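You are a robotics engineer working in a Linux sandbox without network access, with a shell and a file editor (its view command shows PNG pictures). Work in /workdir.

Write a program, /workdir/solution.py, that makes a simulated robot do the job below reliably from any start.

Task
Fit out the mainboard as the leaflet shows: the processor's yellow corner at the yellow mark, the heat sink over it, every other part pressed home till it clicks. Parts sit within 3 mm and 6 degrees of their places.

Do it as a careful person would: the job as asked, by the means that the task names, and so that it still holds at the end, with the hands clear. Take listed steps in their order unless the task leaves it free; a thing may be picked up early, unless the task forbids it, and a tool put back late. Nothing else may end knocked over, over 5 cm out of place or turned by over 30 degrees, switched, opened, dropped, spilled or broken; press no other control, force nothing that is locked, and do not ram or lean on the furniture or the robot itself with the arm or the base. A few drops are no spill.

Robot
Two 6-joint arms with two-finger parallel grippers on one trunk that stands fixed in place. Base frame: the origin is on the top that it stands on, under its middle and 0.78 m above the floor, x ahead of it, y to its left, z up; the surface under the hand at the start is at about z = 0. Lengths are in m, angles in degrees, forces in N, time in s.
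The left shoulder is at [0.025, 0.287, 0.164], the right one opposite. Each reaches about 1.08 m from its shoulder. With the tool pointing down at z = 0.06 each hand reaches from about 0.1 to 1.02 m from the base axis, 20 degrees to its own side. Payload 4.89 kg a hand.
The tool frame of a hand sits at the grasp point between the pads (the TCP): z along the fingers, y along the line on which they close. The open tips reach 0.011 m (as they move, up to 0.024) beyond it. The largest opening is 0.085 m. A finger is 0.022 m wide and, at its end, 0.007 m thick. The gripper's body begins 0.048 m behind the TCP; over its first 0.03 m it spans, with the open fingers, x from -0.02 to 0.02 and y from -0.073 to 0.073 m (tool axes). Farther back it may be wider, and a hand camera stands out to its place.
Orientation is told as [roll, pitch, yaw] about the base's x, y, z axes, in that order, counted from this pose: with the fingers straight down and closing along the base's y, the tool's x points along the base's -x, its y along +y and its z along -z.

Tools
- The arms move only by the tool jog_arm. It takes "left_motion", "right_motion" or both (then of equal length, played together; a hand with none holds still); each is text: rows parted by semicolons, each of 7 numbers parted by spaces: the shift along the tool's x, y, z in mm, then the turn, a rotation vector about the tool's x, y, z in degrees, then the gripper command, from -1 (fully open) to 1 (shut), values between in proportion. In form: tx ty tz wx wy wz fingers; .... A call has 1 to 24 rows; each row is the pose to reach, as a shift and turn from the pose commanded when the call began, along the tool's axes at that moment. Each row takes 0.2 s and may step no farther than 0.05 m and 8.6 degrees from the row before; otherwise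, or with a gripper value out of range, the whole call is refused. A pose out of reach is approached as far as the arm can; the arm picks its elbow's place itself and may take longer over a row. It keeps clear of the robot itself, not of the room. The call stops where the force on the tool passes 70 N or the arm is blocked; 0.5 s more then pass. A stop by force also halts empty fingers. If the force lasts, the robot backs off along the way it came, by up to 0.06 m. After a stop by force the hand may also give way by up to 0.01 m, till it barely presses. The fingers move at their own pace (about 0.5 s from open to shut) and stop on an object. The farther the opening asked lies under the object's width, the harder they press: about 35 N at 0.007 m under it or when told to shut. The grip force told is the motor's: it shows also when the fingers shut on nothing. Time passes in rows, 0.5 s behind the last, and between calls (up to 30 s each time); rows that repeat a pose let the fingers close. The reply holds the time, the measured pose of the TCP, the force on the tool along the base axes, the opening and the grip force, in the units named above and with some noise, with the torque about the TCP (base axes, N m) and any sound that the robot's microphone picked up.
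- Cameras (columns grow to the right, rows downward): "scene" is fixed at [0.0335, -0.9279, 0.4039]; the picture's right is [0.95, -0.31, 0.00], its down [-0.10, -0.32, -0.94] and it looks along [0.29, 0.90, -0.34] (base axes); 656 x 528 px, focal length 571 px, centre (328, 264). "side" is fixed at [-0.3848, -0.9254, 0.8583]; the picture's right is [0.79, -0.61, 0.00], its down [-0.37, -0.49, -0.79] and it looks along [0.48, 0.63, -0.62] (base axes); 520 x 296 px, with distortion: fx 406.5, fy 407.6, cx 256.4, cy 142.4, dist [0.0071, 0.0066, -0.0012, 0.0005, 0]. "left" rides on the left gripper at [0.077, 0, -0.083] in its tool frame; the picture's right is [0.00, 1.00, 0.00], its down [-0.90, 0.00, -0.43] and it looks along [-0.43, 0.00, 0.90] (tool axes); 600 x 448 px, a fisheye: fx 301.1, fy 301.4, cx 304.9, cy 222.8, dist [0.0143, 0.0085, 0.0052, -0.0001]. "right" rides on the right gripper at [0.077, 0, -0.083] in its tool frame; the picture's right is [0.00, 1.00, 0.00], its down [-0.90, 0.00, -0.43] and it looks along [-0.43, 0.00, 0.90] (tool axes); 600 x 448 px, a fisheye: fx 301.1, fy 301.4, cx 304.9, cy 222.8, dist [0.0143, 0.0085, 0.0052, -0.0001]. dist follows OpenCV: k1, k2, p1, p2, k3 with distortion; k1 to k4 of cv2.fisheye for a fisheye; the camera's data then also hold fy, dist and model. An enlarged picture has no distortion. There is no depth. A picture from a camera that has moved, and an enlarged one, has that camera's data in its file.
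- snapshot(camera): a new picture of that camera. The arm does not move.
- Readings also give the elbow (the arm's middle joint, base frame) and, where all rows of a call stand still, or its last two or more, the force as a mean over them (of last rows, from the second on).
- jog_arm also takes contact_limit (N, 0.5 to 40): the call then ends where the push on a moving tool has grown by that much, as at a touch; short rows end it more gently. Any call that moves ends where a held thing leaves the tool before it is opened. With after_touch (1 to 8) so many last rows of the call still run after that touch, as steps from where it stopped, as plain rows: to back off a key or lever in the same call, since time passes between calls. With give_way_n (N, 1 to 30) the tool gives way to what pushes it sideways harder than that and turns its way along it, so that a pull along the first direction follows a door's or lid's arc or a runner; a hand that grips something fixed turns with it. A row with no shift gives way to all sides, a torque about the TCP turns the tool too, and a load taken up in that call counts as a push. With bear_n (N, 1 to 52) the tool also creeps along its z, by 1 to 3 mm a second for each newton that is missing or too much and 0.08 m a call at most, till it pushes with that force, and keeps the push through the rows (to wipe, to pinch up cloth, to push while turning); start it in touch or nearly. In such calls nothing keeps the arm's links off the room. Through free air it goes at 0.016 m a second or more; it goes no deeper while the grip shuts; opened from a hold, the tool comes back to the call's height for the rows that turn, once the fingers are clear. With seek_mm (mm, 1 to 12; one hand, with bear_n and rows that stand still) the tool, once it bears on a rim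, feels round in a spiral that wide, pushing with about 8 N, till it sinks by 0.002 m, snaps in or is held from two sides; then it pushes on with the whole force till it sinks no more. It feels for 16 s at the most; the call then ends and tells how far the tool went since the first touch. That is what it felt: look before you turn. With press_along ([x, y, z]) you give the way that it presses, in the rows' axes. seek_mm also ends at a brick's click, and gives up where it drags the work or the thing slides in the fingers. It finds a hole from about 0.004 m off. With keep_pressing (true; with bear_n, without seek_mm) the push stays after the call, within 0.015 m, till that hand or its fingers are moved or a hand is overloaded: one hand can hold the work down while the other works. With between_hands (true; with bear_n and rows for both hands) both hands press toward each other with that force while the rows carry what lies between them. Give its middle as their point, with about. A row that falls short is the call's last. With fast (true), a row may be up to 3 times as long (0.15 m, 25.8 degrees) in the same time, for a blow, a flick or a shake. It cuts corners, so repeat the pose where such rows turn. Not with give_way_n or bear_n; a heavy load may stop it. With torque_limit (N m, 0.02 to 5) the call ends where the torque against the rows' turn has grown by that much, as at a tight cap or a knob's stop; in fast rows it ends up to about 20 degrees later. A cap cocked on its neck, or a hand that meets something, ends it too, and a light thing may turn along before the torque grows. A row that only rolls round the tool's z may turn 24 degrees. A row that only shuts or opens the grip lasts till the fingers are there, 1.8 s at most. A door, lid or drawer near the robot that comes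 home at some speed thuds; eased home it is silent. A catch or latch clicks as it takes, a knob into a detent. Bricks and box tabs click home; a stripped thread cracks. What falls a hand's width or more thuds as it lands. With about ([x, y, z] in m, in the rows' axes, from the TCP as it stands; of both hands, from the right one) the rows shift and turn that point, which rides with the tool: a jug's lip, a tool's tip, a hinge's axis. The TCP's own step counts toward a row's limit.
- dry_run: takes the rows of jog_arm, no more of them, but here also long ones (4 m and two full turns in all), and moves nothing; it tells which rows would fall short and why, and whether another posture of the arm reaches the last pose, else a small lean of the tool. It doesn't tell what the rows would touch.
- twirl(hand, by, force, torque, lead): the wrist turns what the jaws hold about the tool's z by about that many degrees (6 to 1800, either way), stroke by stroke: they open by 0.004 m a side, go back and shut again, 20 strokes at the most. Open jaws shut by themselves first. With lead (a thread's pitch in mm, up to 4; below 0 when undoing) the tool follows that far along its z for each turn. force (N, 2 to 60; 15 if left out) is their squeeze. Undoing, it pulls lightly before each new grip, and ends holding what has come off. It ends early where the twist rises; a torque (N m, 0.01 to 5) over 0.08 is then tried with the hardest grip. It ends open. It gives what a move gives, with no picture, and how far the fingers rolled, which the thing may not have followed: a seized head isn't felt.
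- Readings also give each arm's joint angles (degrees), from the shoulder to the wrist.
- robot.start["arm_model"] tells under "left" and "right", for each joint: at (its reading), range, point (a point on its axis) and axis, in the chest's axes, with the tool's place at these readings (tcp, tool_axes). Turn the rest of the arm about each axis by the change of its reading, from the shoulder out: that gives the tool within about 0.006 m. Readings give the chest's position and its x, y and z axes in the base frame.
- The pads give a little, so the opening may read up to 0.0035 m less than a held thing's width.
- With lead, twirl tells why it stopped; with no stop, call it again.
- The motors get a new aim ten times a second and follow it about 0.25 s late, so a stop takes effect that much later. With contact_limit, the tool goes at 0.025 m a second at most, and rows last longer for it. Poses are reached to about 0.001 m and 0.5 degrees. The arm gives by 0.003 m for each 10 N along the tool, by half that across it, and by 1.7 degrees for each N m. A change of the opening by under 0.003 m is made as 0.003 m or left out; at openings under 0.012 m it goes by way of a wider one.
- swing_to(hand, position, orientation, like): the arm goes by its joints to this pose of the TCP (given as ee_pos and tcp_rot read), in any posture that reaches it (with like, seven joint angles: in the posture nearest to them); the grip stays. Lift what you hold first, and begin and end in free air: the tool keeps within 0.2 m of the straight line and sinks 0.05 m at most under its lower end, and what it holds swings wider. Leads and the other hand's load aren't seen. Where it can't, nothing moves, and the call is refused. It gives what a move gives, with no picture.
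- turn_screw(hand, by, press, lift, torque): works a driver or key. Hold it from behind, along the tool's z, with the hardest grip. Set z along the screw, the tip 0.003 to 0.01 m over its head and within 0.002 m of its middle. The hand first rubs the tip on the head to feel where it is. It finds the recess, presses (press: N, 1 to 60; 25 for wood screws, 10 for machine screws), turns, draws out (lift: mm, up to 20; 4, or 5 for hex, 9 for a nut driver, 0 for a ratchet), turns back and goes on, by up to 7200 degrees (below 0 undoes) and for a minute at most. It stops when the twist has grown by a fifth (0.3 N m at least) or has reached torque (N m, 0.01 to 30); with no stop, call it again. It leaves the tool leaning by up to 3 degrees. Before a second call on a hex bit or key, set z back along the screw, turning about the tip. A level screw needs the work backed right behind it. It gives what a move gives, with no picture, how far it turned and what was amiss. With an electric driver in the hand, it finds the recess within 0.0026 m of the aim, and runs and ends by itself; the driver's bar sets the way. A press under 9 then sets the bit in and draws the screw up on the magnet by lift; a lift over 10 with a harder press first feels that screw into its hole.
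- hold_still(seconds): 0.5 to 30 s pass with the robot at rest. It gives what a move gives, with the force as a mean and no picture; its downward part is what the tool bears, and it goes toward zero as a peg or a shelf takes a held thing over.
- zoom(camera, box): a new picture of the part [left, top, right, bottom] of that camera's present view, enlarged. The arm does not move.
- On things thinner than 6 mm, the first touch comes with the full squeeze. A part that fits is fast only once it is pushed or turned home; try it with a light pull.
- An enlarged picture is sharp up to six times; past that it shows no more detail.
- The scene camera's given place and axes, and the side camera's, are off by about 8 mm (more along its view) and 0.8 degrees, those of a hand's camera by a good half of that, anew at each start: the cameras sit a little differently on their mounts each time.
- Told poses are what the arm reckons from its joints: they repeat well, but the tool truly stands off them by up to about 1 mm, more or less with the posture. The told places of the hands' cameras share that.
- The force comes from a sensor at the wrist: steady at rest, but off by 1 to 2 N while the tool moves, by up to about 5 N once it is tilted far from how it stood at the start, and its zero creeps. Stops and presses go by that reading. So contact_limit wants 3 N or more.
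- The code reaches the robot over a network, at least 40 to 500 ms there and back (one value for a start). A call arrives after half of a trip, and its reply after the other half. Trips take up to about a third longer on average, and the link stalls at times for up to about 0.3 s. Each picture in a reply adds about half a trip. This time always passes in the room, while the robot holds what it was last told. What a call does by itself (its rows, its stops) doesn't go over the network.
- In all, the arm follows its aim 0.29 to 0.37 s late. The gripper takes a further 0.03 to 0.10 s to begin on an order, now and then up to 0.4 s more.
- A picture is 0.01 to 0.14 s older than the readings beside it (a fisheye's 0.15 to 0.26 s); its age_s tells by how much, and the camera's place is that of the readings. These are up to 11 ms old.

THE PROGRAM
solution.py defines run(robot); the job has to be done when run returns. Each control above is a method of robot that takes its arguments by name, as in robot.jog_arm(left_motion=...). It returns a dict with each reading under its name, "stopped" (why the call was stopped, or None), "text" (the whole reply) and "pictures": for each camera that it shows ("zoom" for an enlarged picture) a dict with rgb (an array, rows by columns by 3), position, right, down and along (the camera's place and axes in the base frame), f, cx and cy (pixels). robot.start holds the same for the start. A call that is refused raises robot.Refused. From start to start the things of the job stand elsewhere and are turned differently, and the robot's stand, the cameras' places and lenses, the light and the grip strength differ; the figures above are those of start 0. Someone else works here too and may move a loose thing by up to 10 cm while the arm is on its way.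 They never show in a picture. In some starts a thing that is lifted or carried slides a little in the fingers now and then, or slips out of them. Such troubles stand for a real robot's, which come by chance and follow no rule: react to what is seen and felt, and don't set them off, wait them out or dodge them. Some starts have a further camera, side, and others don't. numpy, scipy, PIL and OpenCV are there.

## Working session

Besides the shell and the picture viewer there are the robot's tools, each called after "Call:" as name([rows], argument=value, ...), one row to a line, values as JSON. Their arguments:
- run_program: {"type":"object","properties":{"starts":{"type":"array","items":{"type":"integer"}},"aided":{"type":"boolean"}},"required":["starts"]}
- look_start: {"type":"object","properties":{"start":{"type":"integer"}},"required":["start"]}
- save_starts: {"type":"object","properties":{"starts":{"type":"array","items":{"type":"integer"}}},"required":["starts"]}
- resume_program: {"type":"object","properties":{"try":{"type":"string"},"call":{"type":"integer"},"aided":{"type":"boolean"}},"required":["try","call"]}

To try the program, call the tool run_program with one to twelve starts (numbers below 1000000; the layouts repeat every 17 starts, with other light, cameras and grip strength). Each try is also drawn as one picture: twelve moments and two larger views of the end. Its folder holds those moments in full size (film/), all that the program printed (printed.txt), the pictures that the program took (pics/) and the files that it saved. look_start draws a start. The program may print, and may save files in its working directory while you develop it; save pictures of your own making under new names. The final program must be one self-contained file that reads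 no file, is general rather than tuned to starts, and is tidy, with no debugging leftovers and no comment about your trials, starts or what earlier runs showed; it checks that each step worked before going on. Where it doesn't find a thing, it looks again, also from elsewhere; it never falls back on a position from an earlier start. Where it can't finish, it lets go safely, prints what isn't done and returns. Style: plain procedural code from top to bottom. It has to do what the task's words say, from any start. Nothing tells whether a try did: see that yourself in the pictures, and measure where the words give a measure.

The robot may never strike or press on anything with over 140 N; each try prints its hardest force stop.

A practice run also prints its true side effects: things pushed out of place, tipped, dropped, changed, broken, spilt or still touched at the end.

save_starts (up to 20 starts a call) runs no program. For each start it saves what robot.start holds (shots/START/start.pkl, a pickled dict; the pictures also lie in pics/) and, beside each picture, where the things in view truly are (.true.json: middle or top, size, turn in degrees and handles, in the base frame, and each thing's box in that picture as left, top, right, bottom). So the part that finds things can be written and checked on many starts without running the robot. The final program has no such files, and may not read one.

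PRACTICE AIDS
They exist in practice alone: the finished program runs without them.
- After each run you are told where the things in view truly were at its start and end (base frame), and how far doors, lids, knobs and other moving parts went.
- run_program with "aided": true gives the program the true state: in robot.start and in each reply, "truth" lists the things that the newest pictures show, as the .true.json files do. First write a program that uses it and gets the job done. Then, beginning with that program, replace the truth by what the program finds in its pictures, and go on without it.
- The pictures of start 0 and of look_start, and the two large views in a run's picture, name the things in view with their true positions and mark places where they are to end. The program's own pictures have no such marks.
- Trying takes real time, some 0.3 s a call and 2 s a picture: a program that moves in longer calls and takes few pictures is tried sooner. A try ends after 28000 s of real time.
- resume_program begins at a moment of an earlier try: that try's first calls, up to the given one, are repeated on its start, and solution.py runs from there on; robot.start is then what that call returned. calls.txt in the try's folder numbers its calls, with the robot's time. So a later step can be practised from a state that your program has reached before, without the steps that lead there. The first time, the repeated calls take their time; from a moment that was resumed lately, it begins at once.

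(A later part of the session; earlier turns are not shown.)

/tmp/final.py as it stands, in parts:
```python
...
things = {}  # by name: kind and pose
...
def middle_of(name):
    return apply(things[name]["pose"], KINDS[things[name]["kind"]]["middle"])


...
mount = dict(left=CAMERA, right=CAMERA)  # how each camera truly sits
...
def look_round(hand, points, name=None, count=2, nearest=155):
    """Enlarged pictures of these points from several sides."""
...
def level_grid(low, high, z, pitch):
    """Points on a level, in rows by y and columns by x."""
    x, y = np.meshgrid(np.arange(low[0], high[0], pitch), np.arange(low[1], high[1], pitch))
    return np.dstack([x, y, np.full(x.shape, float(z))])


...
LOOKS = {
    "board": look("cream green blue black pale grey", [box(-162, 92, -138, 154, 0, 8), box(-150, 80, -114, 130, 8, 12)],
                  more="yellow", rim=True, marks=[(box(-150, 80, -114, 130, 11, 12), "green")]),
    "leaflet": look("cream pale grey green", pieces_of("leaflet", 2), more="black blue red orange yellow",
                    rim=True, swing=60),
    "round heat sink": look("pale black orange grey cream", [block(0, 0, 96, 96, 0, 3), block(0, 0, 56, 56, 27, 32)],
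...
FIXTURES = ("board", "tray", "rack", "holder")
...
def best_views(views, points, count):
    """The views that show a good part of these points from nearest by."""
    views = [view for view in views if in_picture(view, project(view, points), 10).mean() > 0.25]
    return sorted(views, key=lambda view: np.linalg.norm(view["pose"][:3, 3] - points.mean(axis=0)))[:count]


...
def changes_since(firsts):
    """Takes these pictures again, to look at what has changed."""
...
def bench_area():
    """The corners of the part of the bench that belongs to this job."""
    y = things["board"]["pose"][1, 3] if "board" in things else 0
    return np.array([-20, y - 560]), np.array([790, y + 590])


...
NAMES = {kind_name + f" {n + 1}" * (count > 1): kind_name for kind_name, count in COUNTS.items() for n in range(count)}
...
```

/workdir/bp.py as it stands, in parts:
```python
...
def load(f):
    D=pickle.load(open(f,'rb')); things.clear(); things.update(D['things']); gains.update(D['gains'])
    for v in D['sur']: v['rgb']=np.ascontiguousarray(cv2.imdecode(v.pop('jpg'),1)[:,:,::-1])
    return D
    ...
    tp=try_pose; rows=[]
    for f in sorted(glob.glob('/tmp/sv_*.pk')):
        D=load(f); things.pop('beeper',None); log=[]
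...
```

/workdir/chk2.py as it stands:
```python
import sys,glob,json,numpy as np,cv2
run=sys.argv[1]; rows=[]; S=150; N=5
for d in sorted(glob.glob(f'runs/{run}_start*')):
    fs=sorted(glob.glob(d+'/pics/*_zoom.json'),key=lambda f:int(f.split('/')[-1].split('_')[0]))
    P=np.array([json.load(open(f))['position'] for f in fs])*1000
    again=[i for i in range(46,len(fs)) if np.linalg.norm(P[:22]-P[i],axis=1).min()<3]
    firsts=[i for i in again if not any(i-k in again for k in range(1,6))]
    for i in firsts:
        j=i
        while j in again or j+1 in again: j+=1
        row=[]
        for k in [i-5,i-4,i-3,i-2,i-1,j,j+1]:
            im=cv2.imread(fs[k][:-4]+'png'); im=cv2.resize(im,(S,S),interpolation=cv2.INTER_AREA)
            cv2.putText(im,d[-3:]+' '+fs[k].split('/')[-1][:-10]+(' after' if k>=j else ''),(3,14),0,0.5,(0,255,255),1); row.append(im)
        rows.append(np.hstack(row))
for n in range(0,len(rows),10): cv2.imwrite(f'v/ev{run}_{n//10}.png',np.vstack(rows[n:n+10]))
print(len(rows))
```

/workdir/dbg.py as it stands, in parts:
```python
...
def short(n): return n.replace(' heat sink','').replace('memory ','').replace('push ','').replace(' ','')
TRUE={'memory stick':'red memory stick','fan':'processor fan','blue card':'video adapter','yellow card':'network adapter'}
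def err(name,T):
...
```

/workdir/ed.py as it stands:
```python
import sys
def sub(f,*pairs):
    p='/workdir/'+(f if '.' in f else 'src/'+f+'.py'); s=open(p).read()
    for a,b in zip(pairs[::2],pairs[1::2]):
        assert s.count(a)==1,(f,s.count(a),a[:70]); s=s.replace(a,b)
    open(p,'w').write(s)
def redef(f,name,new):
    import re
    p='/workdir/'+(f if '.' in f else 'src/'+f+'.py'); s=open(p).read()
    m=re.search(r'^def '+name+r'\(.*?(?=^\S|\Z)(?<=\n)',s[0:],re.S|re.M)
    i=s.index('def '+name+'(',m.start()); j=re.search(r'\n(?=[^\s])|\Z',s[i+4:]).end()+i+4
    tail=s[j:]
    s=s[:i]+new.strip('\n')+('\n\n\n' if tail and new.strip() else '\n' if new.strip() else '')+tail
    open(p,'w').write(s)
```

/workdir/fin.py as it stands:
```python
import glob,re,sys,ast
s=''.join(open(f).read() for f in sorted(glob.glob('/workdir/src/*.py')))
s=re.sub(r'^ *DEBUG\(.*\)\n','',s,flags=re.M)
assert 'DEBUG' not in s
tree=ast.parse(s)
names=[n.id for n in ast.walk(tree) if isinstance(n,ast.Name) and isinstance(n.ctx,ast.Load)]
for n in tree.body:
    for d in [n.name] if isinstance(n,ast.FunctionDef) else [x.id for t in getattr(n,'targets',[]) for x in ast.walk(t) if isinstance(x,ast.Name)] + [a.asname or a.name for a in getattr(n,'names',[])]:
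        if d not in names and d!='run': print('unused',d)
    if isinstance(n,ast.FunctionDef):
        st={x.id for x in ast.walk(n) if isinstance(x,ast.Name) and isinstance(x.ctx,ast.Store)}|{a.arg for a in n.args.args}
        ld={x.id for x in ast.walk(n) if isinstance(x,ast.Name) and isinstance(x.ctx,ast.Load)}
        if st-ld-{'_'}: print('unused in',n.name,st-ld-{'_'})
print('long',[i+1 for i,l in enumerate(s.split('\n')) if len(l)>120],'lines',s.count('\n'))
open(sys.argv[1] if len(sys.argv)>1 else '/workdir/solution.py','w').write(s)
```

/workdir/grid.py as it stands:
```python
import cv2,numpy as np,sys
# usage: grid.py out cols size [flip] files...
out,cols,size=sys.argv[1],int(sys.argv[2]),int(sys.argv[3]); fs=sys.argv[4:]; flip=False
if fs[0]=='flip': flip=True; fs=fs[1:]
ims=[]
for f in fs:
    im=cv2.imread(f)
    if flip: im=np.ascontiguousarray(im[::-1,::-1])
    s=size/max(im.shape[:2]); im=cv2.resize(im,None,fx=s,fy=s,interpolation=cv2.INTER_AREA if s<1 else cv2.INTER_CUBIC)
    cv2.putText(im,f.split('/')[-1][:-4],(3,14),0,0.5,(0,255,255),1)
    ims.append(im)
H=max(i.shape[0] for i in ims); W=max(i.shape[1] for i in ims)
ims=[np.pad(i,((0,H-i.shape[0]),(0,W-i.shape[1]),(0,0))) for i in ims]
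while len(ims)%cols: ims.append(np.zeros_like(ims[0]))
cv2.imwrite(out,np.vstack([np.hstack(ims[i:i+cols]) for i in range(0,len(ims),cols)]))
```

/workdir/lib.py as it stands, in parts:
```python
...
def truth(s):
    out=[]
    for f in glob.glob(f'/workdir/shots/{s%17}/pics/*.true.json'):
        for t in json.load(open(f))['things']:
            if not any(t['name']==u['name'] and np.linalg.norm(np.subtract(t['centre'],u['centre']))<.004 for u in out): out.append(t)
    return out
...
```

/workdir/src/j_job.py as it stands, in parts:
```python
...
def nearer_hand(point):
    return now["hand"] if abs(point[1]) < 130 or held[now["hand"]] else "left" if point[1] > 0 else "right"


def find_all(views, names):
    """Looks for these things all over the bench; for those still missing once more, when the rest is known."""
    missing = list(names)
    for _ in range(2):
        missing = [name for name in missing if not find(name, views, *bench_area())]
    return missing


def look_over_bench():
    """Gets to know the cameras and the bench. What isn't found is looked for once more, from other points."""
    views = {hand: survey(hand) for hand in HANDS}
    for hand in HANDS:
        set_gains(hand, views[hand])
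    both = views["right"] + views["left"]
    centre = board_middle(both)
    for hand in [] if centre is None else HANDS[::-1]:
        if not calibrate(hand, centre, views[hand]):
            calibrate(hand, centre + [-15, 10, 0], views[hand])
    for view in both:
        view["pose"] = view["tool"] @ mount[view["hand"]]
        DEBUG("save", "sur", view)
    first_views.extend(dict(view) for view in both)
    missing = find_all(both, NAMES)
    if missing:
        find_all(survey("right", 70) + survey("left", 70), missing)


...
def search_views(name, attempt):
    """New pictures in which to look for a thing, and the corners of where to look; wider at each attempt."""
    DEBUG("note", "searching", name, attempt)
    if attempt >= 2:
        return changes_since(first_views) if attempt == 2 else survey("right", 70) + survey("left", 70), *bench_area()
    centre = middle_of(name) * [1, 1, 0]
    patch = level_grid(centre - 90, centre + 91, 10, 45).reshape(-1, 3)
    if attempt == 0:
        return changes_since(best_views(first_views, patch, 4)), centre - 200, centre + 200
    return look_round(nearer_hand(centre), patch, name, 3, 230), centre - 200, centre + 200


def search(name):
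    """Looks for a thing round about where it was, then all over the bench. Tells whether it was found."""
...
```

```bash
cd /workdir && cp -r src bak/c17 && python3 - <<'EOF'
from ed import sub
sub('src/j_job.py','''        view["pose"] = view["tool"] @ mount[view["hand"]]
''','''        view["pose"] = view["tool"] @ mount[view["hand"]]
        view.pop("tints", None)  # where the fingers hide the bench depends on how the camera sits
''','''    patch = level_grid(centre - 90, centre + 91, 10, 45).reshape(-1, 3)
    if attempt == 0:
        return changes_since(best_views(first_views, patch, 4)), centre - 200, centre + 200
    return look_round(nearer_hand(centre), patch, name, 3, 230), centre - 200, centre + 200
''','''    patch = level_grid(centre - 90, centre + 91, 10, 45).reshape(-1, 3)
    high = np.minimum(centre[:2] + 200, bench_area()[1])
    low = np.minimum(centre[:2], high) - 200
    if attempt == 0:
        return changes_since(best_views(first_views, patch, 4)), low, high
    return look_round(nearer_hand(centre), patch, name, 3, 230), low, high
''')
EOF
diff -r bak/c17 src; cat > q21.py <<'EOF'
import sys; __name__='x'; exec(open('bp.py').read())
for f in sorted(glob.glob('/tmp/sv_*.pk'))[int(sys.argv[1])::2]:
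    D=load(f); old={n:middle_of(n) for n in things}; things.clear()
    missing=find_all(D['sur'],NAMES); T=truth(int(f.split('start')[1][:-3])); bad=[]
    key=lambda n:n.replace('red ','').replace('processor fan','fan')
    for t in T:
        c=np.array(t['centre'])*1000; mine=[middle_of(n) for n in things if NAMES[n]==key(t['name'])]
        if key(t['name']) in LOOKS and (not mine or np.linalg.norm((np.array(mine)-c)[:,:2],axis=1).min()>8): bad.append((t['name'],c[:2].tolist()))
    ch=[(n,old[n][:2].round().tolist(),middle_of(n)[:2].round().tolist()) for n in things if n in old and ('card' in n or n in FIXTURES or n=='leaflet') and np.linalg.norm(old[n]-middle_of(n))>5]
    print(f[-15:-3],'missing',missing,'off',bad,'changed',ch,flush=True)
EOF
(python3 q21.py 0 > /tmp/r1.txt 2>&1 &) ; timeout 560 python3 q21.py 1 > /tmp/r2.txt 2>&1; sleep 15; cat /tmp/r1.txt /tmp/r2.txt | cut -c1-260
```

```text
diff -r bak/c17/j_job.py src/j_job.py
31a32
>         view.pop("tints", None)  # where the fingers hide the bench depends on how the camera sits
77a79,80
>     high = np.minimum(centre[:2] + 200, bench_area()[1])
>     low = np.minimum(centre[:2], high) - 200
79,80c82,83
<         return changes_since(best_views(first_views, patch, 4)), centre - 200, centre + 200
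<     return look_round(nearer_hand(centre), patch, name, 3, 230), centre - 200, centre + 200
---
>         return changes_since(best_views(first_views, patch, 4)), low, high
>     return look_round(nearer_hand(centre), patch, name, 3, 230), low, high
043_start131 missing [] off [] changed []
044_start139 missing [] off [] changed []
044_start141 missing [] off [] changed []
044_start143 missing [] off [] changed []
044_start145 missing [] off [] changed []
044_start147 missing [] off [] changed []
045_start149 missing [] off [] changed []
045_start152 missing ['blue card'] off [] changed []
045_start154 missing [] off [] changed []
044_start138 missing [] off [] changed []
044_start140 missing [] off [] changed []
044_start142 missing [] off [] changed []
044_start144 missing [] off [] changed []
044_start146 missing [] off [] changed []
045_start148 missing [] off [] changed []
045_start151 missing [] off [] changed []
045_start153 missing [] off [] changed []
```

```bash
cd /workdir && python3 fin.py && cp solution.py bak/final_046.py && diff bak/final_044.py solution.py | wc -l && python3 -c "import solution"
```

```text
long [] lines 2596
11
```

Call:
run_program(starts=[158,159,160,161,162,163,164,165,166,167])

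```text
start 158: the program ran to its end; ended at 1541 s after 1015 calls; force stops 0; side effects: none; picture: runs/046_start158/film.png
truly, at the start (base frame, m): processor middle [0.273, -0.312, 0.017], turned -90.0 degrees; round heat sink middle [0.49, -0.336, 0.018], turned -83.0 degrees; chipset heat sink middle [0.152, -0.533, 0.009], turned 150.0 degrees; regulator heat sink middle [0.324, -0.34, 0.02], turned -90.0 degrees; regulator heat sink middle [0.334, -0.404, 0.015], turned 6.0 degrees; coin cell middle [0.273, -0.37, 0.017], turned -90.0 degrees; beeper middle [0.188, -0.352, 0.007], turned -169.0 degrees; red memory stick middle [0.249, 0.164, 0.026], turned -98.0 degrees; red memory stick middle [0.246, 0.137, 0.026], turned -98.0 degrees; red memory stick middle [0.242, 0.11, 0.026], turned -98.0 degrees; red memory stick middle [0.238, 0.084, 0.026], turned -98.0 degrees; push pin middle [0.146, -0.113, 0.007], turned 68.0 degrees; push pin middle [0.258, -0.533, 0.007], turned 146.0 degrees; push pin middle [0.51, -0.478, 0.007], turned 57.0 degrees; push pin middle [0.462, -0.544, 0.007], turned 130.0 degrees; processor fan middle [0.585, -0.441, 0.008], turned -160.0 degrees
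truly, at the end (base frame, m): processor middle [0.395, -0.1, 0.019], turned -90.0 degrees; round heat sink middle [0.396, -0.101, 0.039], turned -90.0 degrees; chipset heat sink middle [0.28, -0.18, 0.023], turned -90.0 degrees; regulator heat sink middle [0.46, -0.074, 0.026], turned -90.0 degrees; regulator heat sink middle [0.46, -0.126, 0.026], turned 90.0 degrees; coin cell middle [0.266, -0.126, 0.019], turned -82.0 degrees; beeper middle [0.304, -0.146, 0.022], turned 55.0 degrees; red memory stick middle [0.39, -0.013, 0.032], turned -90.0 degrees; red memory stick middle [0.39, -0.035, 0.032], turned -90.0 degrees; red memory stick middle [0.39, -0.188, 0.032], turned -90.0 degrees; red memory stick middle [0.39, -0.166, 0.032], turned -90.0 degrees; push pin middle [0.355, -0.06, 0.032], turned 157.0 degrees; push pin middle [0.435, -0.141, 0.032], turned -5.0 degrees; push pin middle [0.435, -0.06, 0.032], turned 159.0 degrees; push pin middle [0.355, -0.14, 0.032], turned 34.0 degrees; processor fan middle [0.396, -0.101, 0.059], turned -90.0 degrees
All parts are fitted.

start 159: the program ran to its end; ended at 2379 s after 1294 calls; force stops 0; side effects: none; picture: runs/046_start159/film.png
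truly, at the start (base frame, m): processor middle [0.243, -0.289, 0.017], turned -88.0 degrees; round heat sink middle [0.55, -0.248, 0.018], turned -80.0 degrees; chipset heat sink middle [0.2, -0.405, 0.013], turned -180.0 degrees; regulator heat sink middle [0.292, -0.273, 0.015], turned -89.0 degrees; regulator heat sink middle [0.37, -0.438, 0.015], turned 54.0 degrees; coin cell middle [0.245, -0.347, 0.017], turned -88.0 degrees; beeper middle [0.199, -0.207, 0.007], turned -114.0 degrees; red memory stick middle [0.26, 0.251, 0.026], turned -87.0 degrees; red memory stick middle [0.261, 0.224, 0.026], turned -87.0 degrees; red memory stick middle [0.262, 0.197, 0.026], turned -87.0 degrees; red memory stick middle [0.263, 0.17, 0.026], turned -87.0 degrees; push pin middle [0.175, -0.292, 0.007], turned 121.0 degrees; push pin middle [0.107, -0.091, 0.007], turned -170.0 degrees; push pin middle [0.388, -0.219, 0.007], turned 148.0 degrees; push pin middle [0.483, -0.52, 0.007], turned 119.0 degrees; processor fan middle [0.427, -0.299, 0.008], turned 60.0 degrees
truly, at the end (base frame, m): processor middle [0.345, -0.05, 0.019], turned -90.0 degrees; round heat sink middle [0.345, -0.05, 0.039], turned -90.0 degrees; chipset heat sink middle [0.23, -0.13, 0.023], turned -90.0 degrees; regulator heat sink middle [0.41, -0.024, 0.026], turned -90.0 degrees; regulator heat sink middle [0.41, -0.076, 0.026], turned 90.0 degrees; coin cell middle [0.216, -0.076, 0.019], turned 6.0 degrees; beeper middle [0.254, -0.096, 0.022], turned -178.0 degrees; red memory stick middle [0.34, -0.115, 0.032], turned -90.0 degrees; red memory stick middle [0.34, 0.038, 0.032], turned -90.0 degrees; red memory stick middle [0.34, 0.016, 0.032], turned -90.0 degrees; red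 memory stick middle [0.34, -0.138, 0.032], turned -90.0 degrees; push pin middle [0.305, -0.01, 0.032], turned 73.0 degrees; push pin middle [0.305, -0.09, 0.032], turned 130.0 degrees; push pin middle [0.385, -0.01, 0.032], turned 105.0 degrees; push pin middle [0.385, -0.09, 0.032], turned 64.0 degrees; processor fan middle [0.345, -0.05, 0.059], turned 90.0 degrees
All parts are fitted.

start 160: the program ran to its end; ended at 1538 s after 1129 calls; force stops 0; side effects: none; picture: runs/046_start160/film.png
truly, at the start (base frame, m): processor middle [0.261, -0.225, 0.017], turned -92.0 degrees; round heat sink middle [0.479, -0.264, 0.018], turned -97.0 degrees; chipset heat sink middle [0.284, -0.338, 0.017], turned -149.0 degrees; regulator heat sink middle [0.311, -0.255, 0.02], turned -92.0 degrees; regulator heat sink middle [0.392, -0.327, 0.012], turned -82.0 degrees; coin cell middle [0.259, -0.283, 0.017], turned -92.0 degrees; beeper middle [0.475, -0.4, 0.007], turned -85.0 degrees; red memory stick middle [0.328, 0.293, 0.026], turned -98.0 degrees; red memory stick middle [0.324, 0.266, 0.026], turned -98.0 degrees; red memory stick middle [0.32, 0.239, 0.026], turned -98.0 degrees; red memory stick middle [0.316, 0.213, 0.026], turned -98.0 degrees; push pin middle [0.261, -0.402, 0.009], turned -93.0 degrees; push pin middle [0.439, -0.175, 0.007], turned 2.0 degrees; push pin middle [0.217, -0.436, 0.007], turned -62.0 degrees; push pin middle [0.162, -0.077, 0.007], turned -57.0 degrees; processor fan middle [0.603, -0.313, 0.008], turned 117.0 degrees
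truly, at the end (base frame, m): processor middle [0.395, 0.0, 0.019], turned -90.0 degrees; round heat sink middle [0.395, 0.0, 0.039], turned -90.0 degrees; chipset heat sink middle [0.28, -0.08, 0.023], turned -90.0 degrees; regulator heat sink middle [0.46, 0.026, 0.026], turned -90.0 degrees; regulator heat sink middle [0.46, -0.026, 0.026], turned 90.0 degrees; coin cell middle [0.266, -0.026, 0.019], turned -9.0 degrees; beeper middle [0.304, -0.046, 0.022], turned -13.0 degrees; red memory stick middle [0.39, 0.066, 0.032], turned -90.0 degrees; red memory stick middle [0.39, 0.088, 0.032], turned -90.0 degrees; red memory stick middle [0.39, -0.088, 0.032], turned -90.0 degrees; red memory stick middle [0.39, -0.066, 0.032], turned -90.0 degrees; push pin middle [0.435, 0.04, 0.032], turned 173.0 degrees; push pin middle [0.435, -0.04, 0.032], turned 19.0 degrees; push pin middle [0.355, 0.04, 0.032], turned 1.0 degrees; push pin middle [0.355, -0.04, 0.032], turned -56.0 degrees; processor fan middle [0.395, 0.0, 0.059], turned -180.0 degrees
All parts are fitted.

start 161: the program ran to its end; ended at 1454 s after 1075 calls; force stops 0; side effects: none; picture: runs/046_start161/film.png
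truly, at the start (base frame, m): processor middle [0.23, -0.222, 0.017], turned -90.0 degrees; round heat sink middle [0.431, -0.238, 0.018], turned -92.0 degrees; chipset heat sink middle [0.211, -0.394, 0.016], turned -73.0 degrees; regulator heat sink middle [0.298, -0.207, 0.015], turned -151.0 degrees; regulator heat sink middle [0.323, -0.344, 0.015], turned -7.0 degrees; coin cell middle [0.23, -0.28, 0.017], turned -90.0 degrees; beeper middle [0.234, -0.153, 0.007], turned 114.0 degrees; red memory stick middle [0.224, 0.287, 0.026], turned -115.0 degrees; red memory stick middle [0.213, 0.262, 0.026], turned -115.0 degrees; red memory stick middle [0.201, 0.238, 0.026], turned -115.0 degrees; red memory stick middle [0.19, 0.213, 0.026], turned -115.0 degrees; push pin middle [0.039, -0.207, 0.007], turned -52.0 degrees; push pin middle [0.325, -0.459, 0.007], turned 166.0 degrees; push pin middle [0.407, -0.457, 0.007], turned -143.0 degrees; push pin middle [0.481, -0.367, 0.007], turned 100.0 degrees; processor fan middle [0.548, -0.356, 0.008], turned -172.0 degrees
truly, at the end (base frame, m): processor middle [0.345, 0.0, 0.019], turned -90.0 degrees; round heat sink middle [0.346, 0.0, 0.039], turned -90.0 degrees; chipset heat sink middle [0.23, -0.08, 0.023], turned 90.0 degrees; regulator heat sink middle [0.41, 0.026, 0.026], turned -90.0 degrees; regulator heat sink middle [0.41, -0.026, 0.026], turned -90.0 degrees; coin cell middle [0.216, -0.026, 0.019], turned -83.0 degrees; beeper middle [0.254, -0.046, 0.022], turned -120.0 degrees; red memory stick middle [0.34, -0.088, 0.032], turned -90.0 degrees; red memory stick middle [0.34, 0.088, 0.032], turned -90.0 degrees; red memory stick middle [0.34, 0.065, 0.032], turned -90.0 degrees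; red memory stick middle [0.34, -0.065, 0.032], turned -90.0 degrees; push pin middle [0.305, -0.04, 0.032], turned -32.0 degrees; push pin middle [0.385, -0.04, 0.032], turned 5.0 degrees; push pin middle [0.385, 0.04, 0.032], turned -88.0 degrees; push pin middle [0.305, 0.04, 0.032], turned 63.0 degrees; processor fan middle [0.346, 0.0, 0.059], turned -90.0 degrees
All parts are fitted.

start 162: the program ran to its end; ended at 1885 s after 1280 calls; force stops 0; side effects: none; picture: runs/046_start162/film.png
truly, at the start (base frame, m): processor middle [0.28, -0.243, 0.017], turned -87.0 degrees; round heat sink middle [0.485, -0.233, 0.018], turned -1.0 degrees; chipset heat sink middle [0.297, -0.359, 0.017], turned 173.0 degrees; regulator heat sink middle [0.376, -0.148, 0.013], turned 177.0 degrees; regulator heat sink middle [0.38, -0.255, 0.02], turned 0.0 degrees; coin cell middle [0.284, -0.301, 0.017], turned -87.0 degrees; beeper middle [0.471, -0.347, 0.007], turned 146.0 degrees; red memory stick middle [0.231, 0.252, 0.026], turned -83.0 degrees; red memory stick middle [0.234, 0.226, 0.026], turned -83.0 degrees; red memory stick middle [0.237, 0.199, 0.026], turned -83.0 degrees; red memory stick middle [0.241, 0.172, 0.026], turned -83.0 degrees; push pin middle [0.577, -0.406, 0.007], turned 132.0 degrees; push pin middle [0.189, -0.116, 0.007], turned -61.0 degrees; push pin middle [0.254, -0.203, 0.01], turned 94.0 degrees; push pin middle [0.123, -0.259, 0.007], turned 146.0 degrees; processor fan middle [0.699, -0.243, 0.008], turned 107.0 degrees
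truly, at the end (base frame, m): processor middle [0.395, 0.0, 0.019], turned -90.0 degrees; round heat sink middle [0.396, -0.001, 0.039], turned 90.0 degrees; chipset heat sink middle [0.28, -0.08, 0.023], turned -90.0 degrees; regulator heat sink middle [0.46, -0.026, 0.026], turned -90.0 degrees; regulator heat sink middle [0.46, 0.026, 0.026], turned 90.0 degrees; coin cell middle [0.266, -0.026, 0.019], turned -80.0 degrees; beeper middle [0.304, -0.046, 0.022], turned 120.0 degrees; red memory stick middle [0.39, -0.066, 0.032], turned -90.0 degrees; red memory stick middle [0.39, 0.088, 0.032], turned -90.0 degrees; red memory stick middle [0.39, 0.066, 0.032], turned -90.0 degrees; red memory stick middle [0.39, -0.088, 0.032], turned -90.0 degrees; push pin middle [0.435, -0.04, 0.032], turned 107.0 degrees; push pin middle [0.355, -0.04, 0.032], turned -108.0 degrees; push pin middle [0.435, 0.04, 0.032], turned 99.0 degrees; push pin middle [0.355, 0.04, 0.032], turned 157.0 degrees; processor fan middle [0.396, -0.001, 0.059], turned 180.0 degrees
All parts are fitted.

start 163: the program ran to its end; ended at 1680 s after 1100 calls; force stops 0; side effects: none; picture: runs/046_start163/film.png
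truly, at the start (base frame, m): processor middle [0.271, -0.211, 0.017], turned -90.0 degrees; round heat sink middle [0.478, -0.197, 0.018], turned -93.0 degrees; chipset heat sink middle [0.248, -0.363, 0.017], turned 73.0 degrees; regulator heat sink middle [0.323, -0.238, 0.02], turned -90.0 degrees; regulator heat sink middle [0.247, -0.445, 0.007], turned -99.0 degrees; coin cell middle [0.272, -0.269, 0.017], turned -90.0 degrees; beeper middle [0.33, -0.197, 0.015], turned -159.0 degrees; red memory stick middle [0.257, 0.256, 0.026], turned -90.0 degrees; red memory stick middle [0.256, 0.229, 0.026], turned -90.0 degrees; red memory stick middle [0.256, 0.202, 0.026], turned -90.0 degrees; red memory stick middle [0.256, 0.175, 0.026], turned -90.0 degrees; push pin middle [0.52, -0.071, 0.007], turned -109.0 degrees; push pin middle [0.104, -0.125, 0.007], turned 149.0 degrees; push pin middle [0.509, -0.021, 0.007], turned 170.0 degrees; push pin middle [0.579, -0.365, 0.007], turned -64.0 degrees; processor fan middle [0.471, -0.334, 0.008], turned -44.0 degrees
truly, at the end (base frame, m): processor middle [0.395, 0.0, 0.019], turned -90.0 degrees; round heat sink middle [0.395, 0.0, 0.039], turned -90.0 degrees; chipset heat sink middle [0.28, -0.08, 0.023], turned 90.0 degrees; regulator heat sink middle [0.46, 0.026, 0.026], turned -90.0 degrees; regulator heat sink middle [0.46, -0.026, 0.026], turned -90.0 degrees; coin cell middle [0.266, -0.026, 0.019], turned -81.0 degrees; beeper middle [0.304, -0.046, 0.022], turned -11.0 degrees; red memory stick middle [0.39, -0.088, 0.032], turned -90.0 degrees; red memory stick middle [0.39, 0.088, 0.032], turned -90.0 degrees; red memory stick middle [0.39, 0.066, 0.032], turned -90.0 degrees; red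 memory stick middle [0.39, -0.065, 0.032], turned -90.0 degrees; push pin middle [0.355, -0.04, 0.032], turned -53.0 degrees; push pin middle [0.355, 0.04, 0.032], turned -149.0 degrees; push pin middle [0.435, -0.04, 0.032], turned 106.0 degrees; push pin middle [0.435, 0.04, 0.033], turned -46.0 degrees; processor fan middle [0.395, 0.0, 0.059], turned 0.0 degrees
All parts are fitted.

start 164: the program ran to its end; ended at 1306 s after 1002 calls; force stops 0; side effects: none; picture: runs/046_start164/film.png
truly, at the start (base frame, m): processor middle [0.28, -0.245, 0.017], turned -106.0 degrees; round heat sink middle [0.485, -0.243, 0.018], turned -109.0 degrees; chipset heat sink middle [0.269, -0.392, 0.017], turned -75.0 degrees; regulator heat sink middle [0.321, -0.286, 0.02], turned -106.0 degrees; regulator heat sink middle [0.335, -0.456, 0.011], turned 129.0 degrees; coin cell middle [0.264, -0.301, 0.017], turned -106.0 degrees; beeper middle [0.402, -0.196, 0.007], turned -122.0 degrees; red memory stick middle [0.31, 0.286, 0.026], turned -90.0 degrees; red memory stick middle [0.31, 0.259, 0.026], turned -90.0 degrees; red memory stick middle [0.311, 0.232, 0.026], turned -90.0 degrees; red memory stick middle [0.311, 0.205, 0.026], turned -90.0 degrees; push pin middle [0.193, -0.128, 0.007], turned 139.0 degrees; push pin middle [0.67, -0.24, 0.007], turned 76.0 degrees; push pin middle [0.494, -0.395, 0.007], turned -10.0 degrees; push pin middle [0.316, -0.332, 0.015], turned -91.0 degrees; processor fan middle [0.471, -0.475, 0.008], turned -101.0 degrees
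truly, at the end (base frame, m): processor middle [0.395, 0.0, 0.019], turned -90.0 degrees; round heat sink middle [0.395, 0.0, 0.039], turned -90.0 degrees; chipset heat sink middle [0.28, -0.08, 0.023], turned -90.0 degrees; regulator heat sink middle [0.46, -0.026, 0.026], turned 90.0 degrees; regulator heat sink middle [0.46, 0.026, 0.026], turned -90.0 degrees; coin cell middle [0.266, -0.026, 0.019], turned -85.0 degrees; beeper middle [0.304, -0.046, 0.022], turned 115.0 degrees; red memory stick middle [0.39, -0.066, 0.032], turned -90.0 degrees; red memory stick middle [0.39, -0.088, 0.032], turned -90.0 degrees; red memory stick middle [0.39, 0.066, 0.032], turned -90.0 degrees; red memory stick middle [0.39, 0.088, 0.032], turned -90.0 degrees; push pin middle [0.435, -0.04, 0.032], turned 63.0 degrees; push pin middle [0.355, 0.04, 0.032], turned 62.0 degrees; push pin middle [0.355, -0.04, 0.032], turned 96.0 degrees; push pin middle [0.435, 0.04, 0.032], turned -73.0 degrees; processor fan middle [0.395, 0.0, 0.059], turned 0.0 degrees
All parts are fitted.

start 165: the program ran to its end; ended at 1645 s after 1135 calls; force stops 0; side effects: none; picture: runs/046_start165/film.png
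truly, at the start (base frame, m): processor middle [0.23, -0.222, 0.017], turned -90.0 degrees; round heat sink middle [0.434, -0.216, 0.018], turned 90.0 degrees; chipset heat sink middle [0.389, -0.464, 0.009], turned -78.0 degrees; regulator heat sink middle [0.292, -0.203, 0.015], turned -120.0 degrees; regulator heat sink middle [0.374, -0.3, 0.011], turned 152.0 degrees; coin cell middle [0.23, -0.28, 0.017], turned -90.0 degrees; beeper middle [0.316, -0.304, 0.015], turned -106.0 degrees; red memory stick middle [0.184, 0.302, 0.026], turned -88.0 degrees; red memory stick middle [0.185, 0.275, 0.026], turned -88.0 degrees; red memory stick middle [0.186, 0.248, 0.026], turned -88.0 degrees; red memory stick middle [0.186, 0.221, 0.026], turned -88.0 degrees; push pin middle [0.379, -0.357, 0.007], turned -85.0 degrees; push pin middle [0.111, 0.005, 0.007], turned -171.0 degrees; push pin middle [0.158, -0.14, 0.007], turned -76.0 degrees; push pin middle [0.322, -0.243, 0.015], turned -60.0 degrees; processor fan middle [0.545, -0.336, 0.008], turned -140.0 degrees
truly, at the end (base frame, m): processor middle [0.345, 0.0, 0.019], turned -90.0 degrees; round heat sink middle [0.345, 0.0, 0.039], turned 90.0 degrees; chipset heat sink middle [0.23, -0.08, 0.023], turned -90.0 degrees; regulator heat sink middle [0.41, -0.026, 0.026], turned -90.0 degrees; regulator heat sink middle [0.41, 0.026, 0.026], turned -90.0 degrees; coin cell middle [0.216, -0.026, 0.019], turned -2.0 degrees; beeper middle [0.254, -0.046, 0.022], turned 158.0 degrees; red memory stick middle [0.34, 0.088, 0.032], turned -90.0 degrees; red memory stick middle [0.34, -0.088, 0.032], turned -90.0 degrees; red memory stick middle [0.34, -0.066, 0.032], turned -90.0 degrees; red memory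 stick middle [0.34, 0.065, 0.032], turned -90.0 degrees; push pin middle [0.305, -0.04, 0.032], turned -13.0 degrees; push pin middle [0.305, 0.04, 0.032], turned 56.0 degrees; push pin middle [0.385, 0.04, 0.032], turned 4.0 degrees; push pin middle [0.385, -0.04, 0.032], turned -133.0 degrees; processor fan middle [0.345, 0.0, 0.059], turned -90.0 degrees
All parts are fitted.

start 166: the program ran to its end; ended at 1896 s after 1312 calls; force stops 0; side effects: none; picture: runs/046_start166/film.png
truly, at the start (base frame, m): processor middle [0.28, -0.272, 0.017], turned -90.0 degrees; round heat sink middle [0.485, -0.295, 0.018], turned -90.0 degrees; chipset heat sink middle [0.132, -0.272, 0.009], turned -67.0 degrees; regulator heat sink middle [0.409, -0.253, 0.013], turned -95.0 degrees; regulator heat sink middle [0.335, -0.406, 0.015], turned 83.0 degrees; coin cell middle [0.28, -0.33, 0.017], turned -90.0 degrees; beeper middle [0.486, -0.501, 0.007], turned 143.0 degrees; red memory stick middle [0.249, 0.262, 0.026], turned -100.0 degrees; red memory stick middle [0.244, 0.235, 0.026], turned -100.0 degrees; red memory stick middle [0.24, 0.209, 0.026], turned -100.0 degrees; red memory stick middle [0.235, 0.182, 0.026], turned -100.0 degrees; push pin middle [0.492, -0.437, 0.007], turned 101.0 degrees; push pin middle [0.251, -0.234, 0.007], turned -92.0 degrees; push pin middle [0.694, -0.347, 0.007], turned 26.0 degrees; push pin middle [0.159, -0.333, 0.007], turned 157.0 degrees; processor fan middle [0.574, -0.356, 0.008], turned 1.0 degrees
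truly, at the end (base frame, m): processor middle [0.395, -0.05, 0.019], turned -90.0 degrees; round heat sink middle [0.396, -0.049, 0.039], turned -90.0 degrees; chipset heat sink middle [0.28, -0.13, 0.023], turned -90.0 degrees; regulator heat sink middle [0.46, -0.024, 0.026], turned -90.0 degrees; regulator heat sink middle [0.46, -0.076, 0.026], turned 90.0 degrees; coin cell middle [0.266, -0.076, 0.019], turned -4.0 degrees; beeper middle [0.304, -0.096, 0.022], turned 10.0 degrees; red memory stick middle [0.39, 0.015, 0.032], turned -90.0 degrees; red memory stick middle [0.39, 0.038, 0.032], turned -90.0 degrees; red memory stick middle [0.39, -0.138, 0.032], turned -90.0 degrees; red memory stick middle [0.39, -0.115, 0.032], turned -90.0 degrees; push pin middle [0.435, -0.01, 0.032], turned -160.0 degrees; push pin middle [0.355, -0.09, 0.032], turned 140.0 degrees; push pin middle [0.435, -0.09, 0.032], turned 142.0 degrees; push pin middle [0.355, -0.01, 0.032], turned -149.0 degrees; processor fan middle [0.396, -0.049, 0.059], turned 0.0 degrees
All parts are fitted.

start 167: the program ran to its end; ended at 1844 s after 1035 calls; force stops 0; side effects: none; picture: runs/046_start167/film.png
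truly, at the start (base frame, m): processor middle [0.28, -0.222, 0.017], turned -90.0 degrees; round heat sink middle [0.49, -0.24, 0.018], turned -73.0 degrees; chipset heat sink middle [0.147, -0.216, 0.009], turned 48.0 degrees; regulator heat sink middle [0.388, -0.164, 0.007], turned -142.0 degrees; regulator heat sink middle [0.321, -0.34, 0.015], turned -179.0 degrees; coin cell middle [0.28, -0.28, 0.017], turned -90.0 degrees; beeper middle [0.243, -0.423, 0.007], turned -148.0 degrees; red memory stick middle [0.308, 0.266, 0.026], turned -87.0 degrees; red memory stick middle [0.309, 0.239, 0.026], turned -87.0 degrees; red memory stick middle [0.31, 0.212, 0.026], turned -87.0 degrees; red memory stick middle [0.311, 0.185, 0.026], turned -87.0 degrees; push pin middle [0.179, -0.011, 0.007], turned -115.0 degrees; push pin middle [0.169, -0.329, 0.007], turned -83.0 degrees; push pin middle [0.186, -0.083, 0.007], turned -82.0 degrees; push pin middle [0.289, -0.162, 0.007], turned -157.0 degrees; processor fan middle [0.446, -0.421, 0.008], turned -173.0 degrees
truly, at the end (base frame, m): processor middle [0.395, 0.0, 0.019], turned -90.0 degrees; round heat sink middle [0.395, 0.001, 0.039], turned -90.0 degrees; chipset heat sink middle [0.28, -0.08, 0.023], turned 90.0 degrees; regulator heat sink middle [0.46, -0.026, 0.026], turned -90.0 degrees; regulator heat sink middle [0.46, 0.026, 0.026], turned -90.0 degrees; coin cell middle [0.266, -0.026, 0.019], turned -88.0 degrees; beeper middle [0.304, -0.046, 0.022], turned 140.0 degrees; red memory stick middle [0.39, -0.088, 0.032], turned -90.0 degrees; red memory stick middle [0.39, 0.066, 0.032], turned -90.0 degrees; red memory stick middle [0.39, 0.088, 0.032], turned -90.0 degrees; red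 memory stick middle [0.39, -0.065, 0.032], turned -90.0 degrees; push pin middle [0.355, -0.04, 0.032], turned 67.0 degrees; push pin middle [0.355, 0.04, 0.032], turned 11.0 degrees; push pin middle [0.435, -0.04, 0.032], turned -80.0 degrees; push pin middle [0.435, 0.04, 0.032], turned -117.0 degrees; processor fan middle [0.395, 0.001, 0.059], turned -90.0 degrees
All parts are fitted.
```

```bash
cd /workdir; sed -i 's/S=150/S=125/; s/range(0,len(rows),10)/range(0,len(rows),16)/; s/{n\/\/10}/{n\/\/16}/; s/rows\[n:n+10\]/rows[n:n+16]/; s/\[i-5,i-4,i-3,i-2,i-1,j,j+1\]/[i-3,i-2,i-1,j,j+1]/; s/range(1,6))\]/range(1,3))]/' chk2.py && python3 chk2.py 046 && fs=""; for s in $(seq 158 167); do f=$(ls runs/046_start$s/pics/*zoom.png | awk -F/ '{split($NF,a,"_"); print a[1], $0}' | sort -n | tail -1 | cut -d' ' -f2); fs="$fs $f"; done; python3 grid.py v/end046.png 5 280 $fs; ls v/ev046*
```

```text
10
v/ev046_0.png
```

View /workdir/v/end046.png

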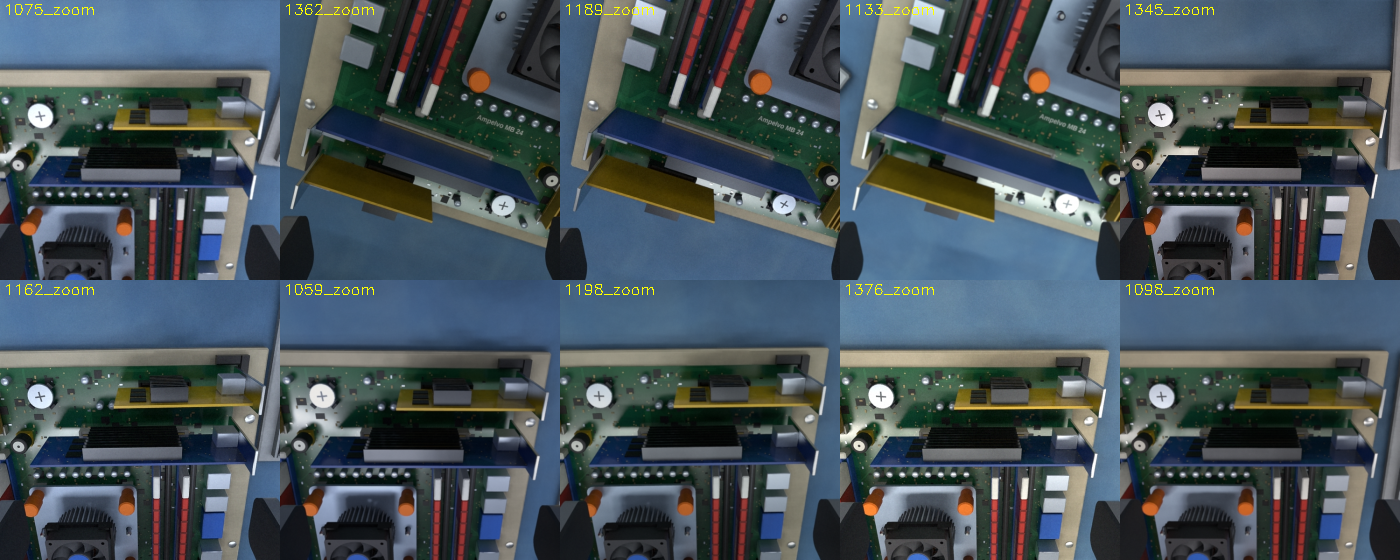

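View /workdir/v/ev046_0.png

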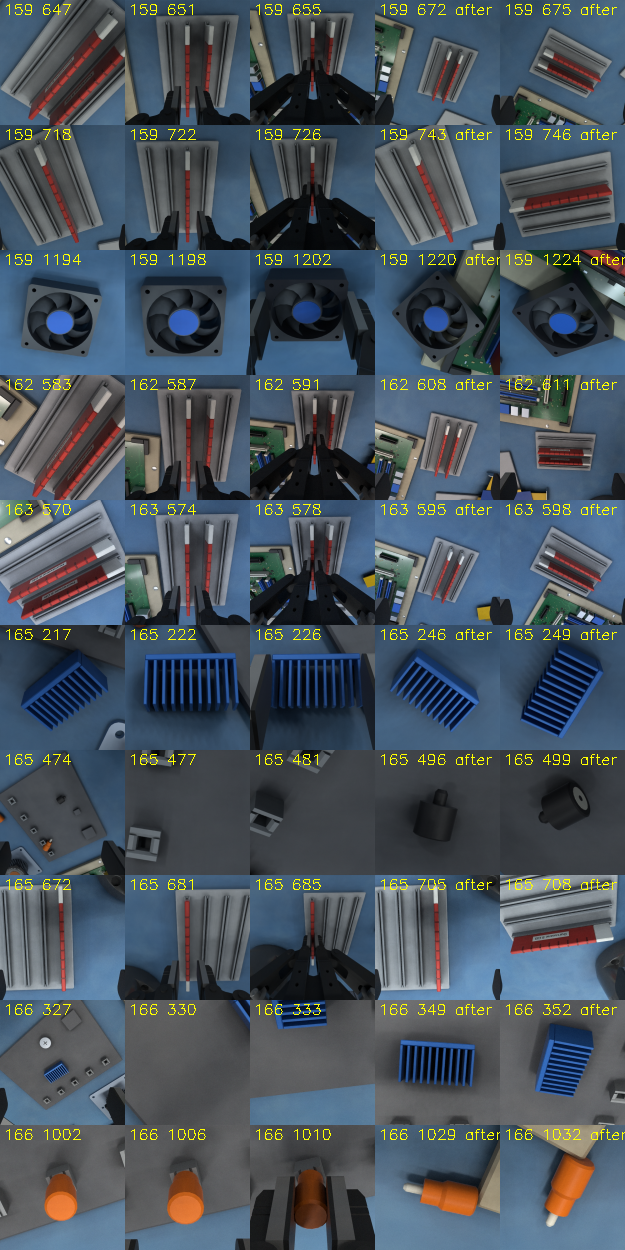

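```bash
cd /workdir; cmp solution.py bak/final_046.py && echo same; wc -l solution.py; python3 -c "print(sorted(set(range(17))-{s%17 for s in range(158,168)}), [s%17 for s in range(168,175)])"; ls
```

```text
same
2596 solution.py
[0, 1, 2, 3, 4, 15, 16] [15, 16, 0, 1, 2, 3, 4]
__pycache__
a1.py
a2.py
a3.py
a4.py
ba.py
bak
base.py
bp.py
cache.pk
cal_left_1.npy
cal_right_1.npy
cases.pk
chk.py
chk2.py
cl.sh
dbg.py
dev.py
drop.py
e1.py
e2.py
e3.py
e4.py
e5.py
e6.py
e7.py
ed.py
ev.py
ev0.txt
ev1.txt
ev2.txt
ev3.txt
ev4.txt
ev5.txt
ev6.txt
ev7.txt
fin.py
g.png
g1.png
grid.py
hard.txt
lib.py
log.txt
m1.py
m2.py
m3.py
meas.py
mk.sh
mkcache.py
mock.py
mock_out.txt
mont.py
noroute.pk
p1.py
par.sh
ph.py
pics
probe2.pk
probe3.pk
q1.py
q10.py
q11.py
q12.py
q13.py
q2.py
q20.py
q21.py
q3.py
q4.py
q5.py
q6.py
q7.py
q8.py
q9.py
rebuild.py
runs
s1.py
seq.py
shots
show.sh
solution.py
src
st1.py
start0
sumlog.py
sweep.py
t1.py
t10.py
t11.py
t12.py
t13.py
t14.py
t15.py
t16.py
t2.py
t20.py
t21.py
t22.py
t23.py
t24.py
t25.py
t26.py
t27.py
t28.py
t29.py
t3.py
t30.py
t31.py
t33.py
t34.py
t35.py
t36.py
t37.py
t38.py
t4.py
t5.py
t6.py
t7.py
t8.py
t9.py
v
w1.py
w2.py
w3.py
wrap.py
x1.py
x2.py
x3.py
x4.py
x5.py
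x6.py
x_common.py
xcache.py
xdrop.py
```

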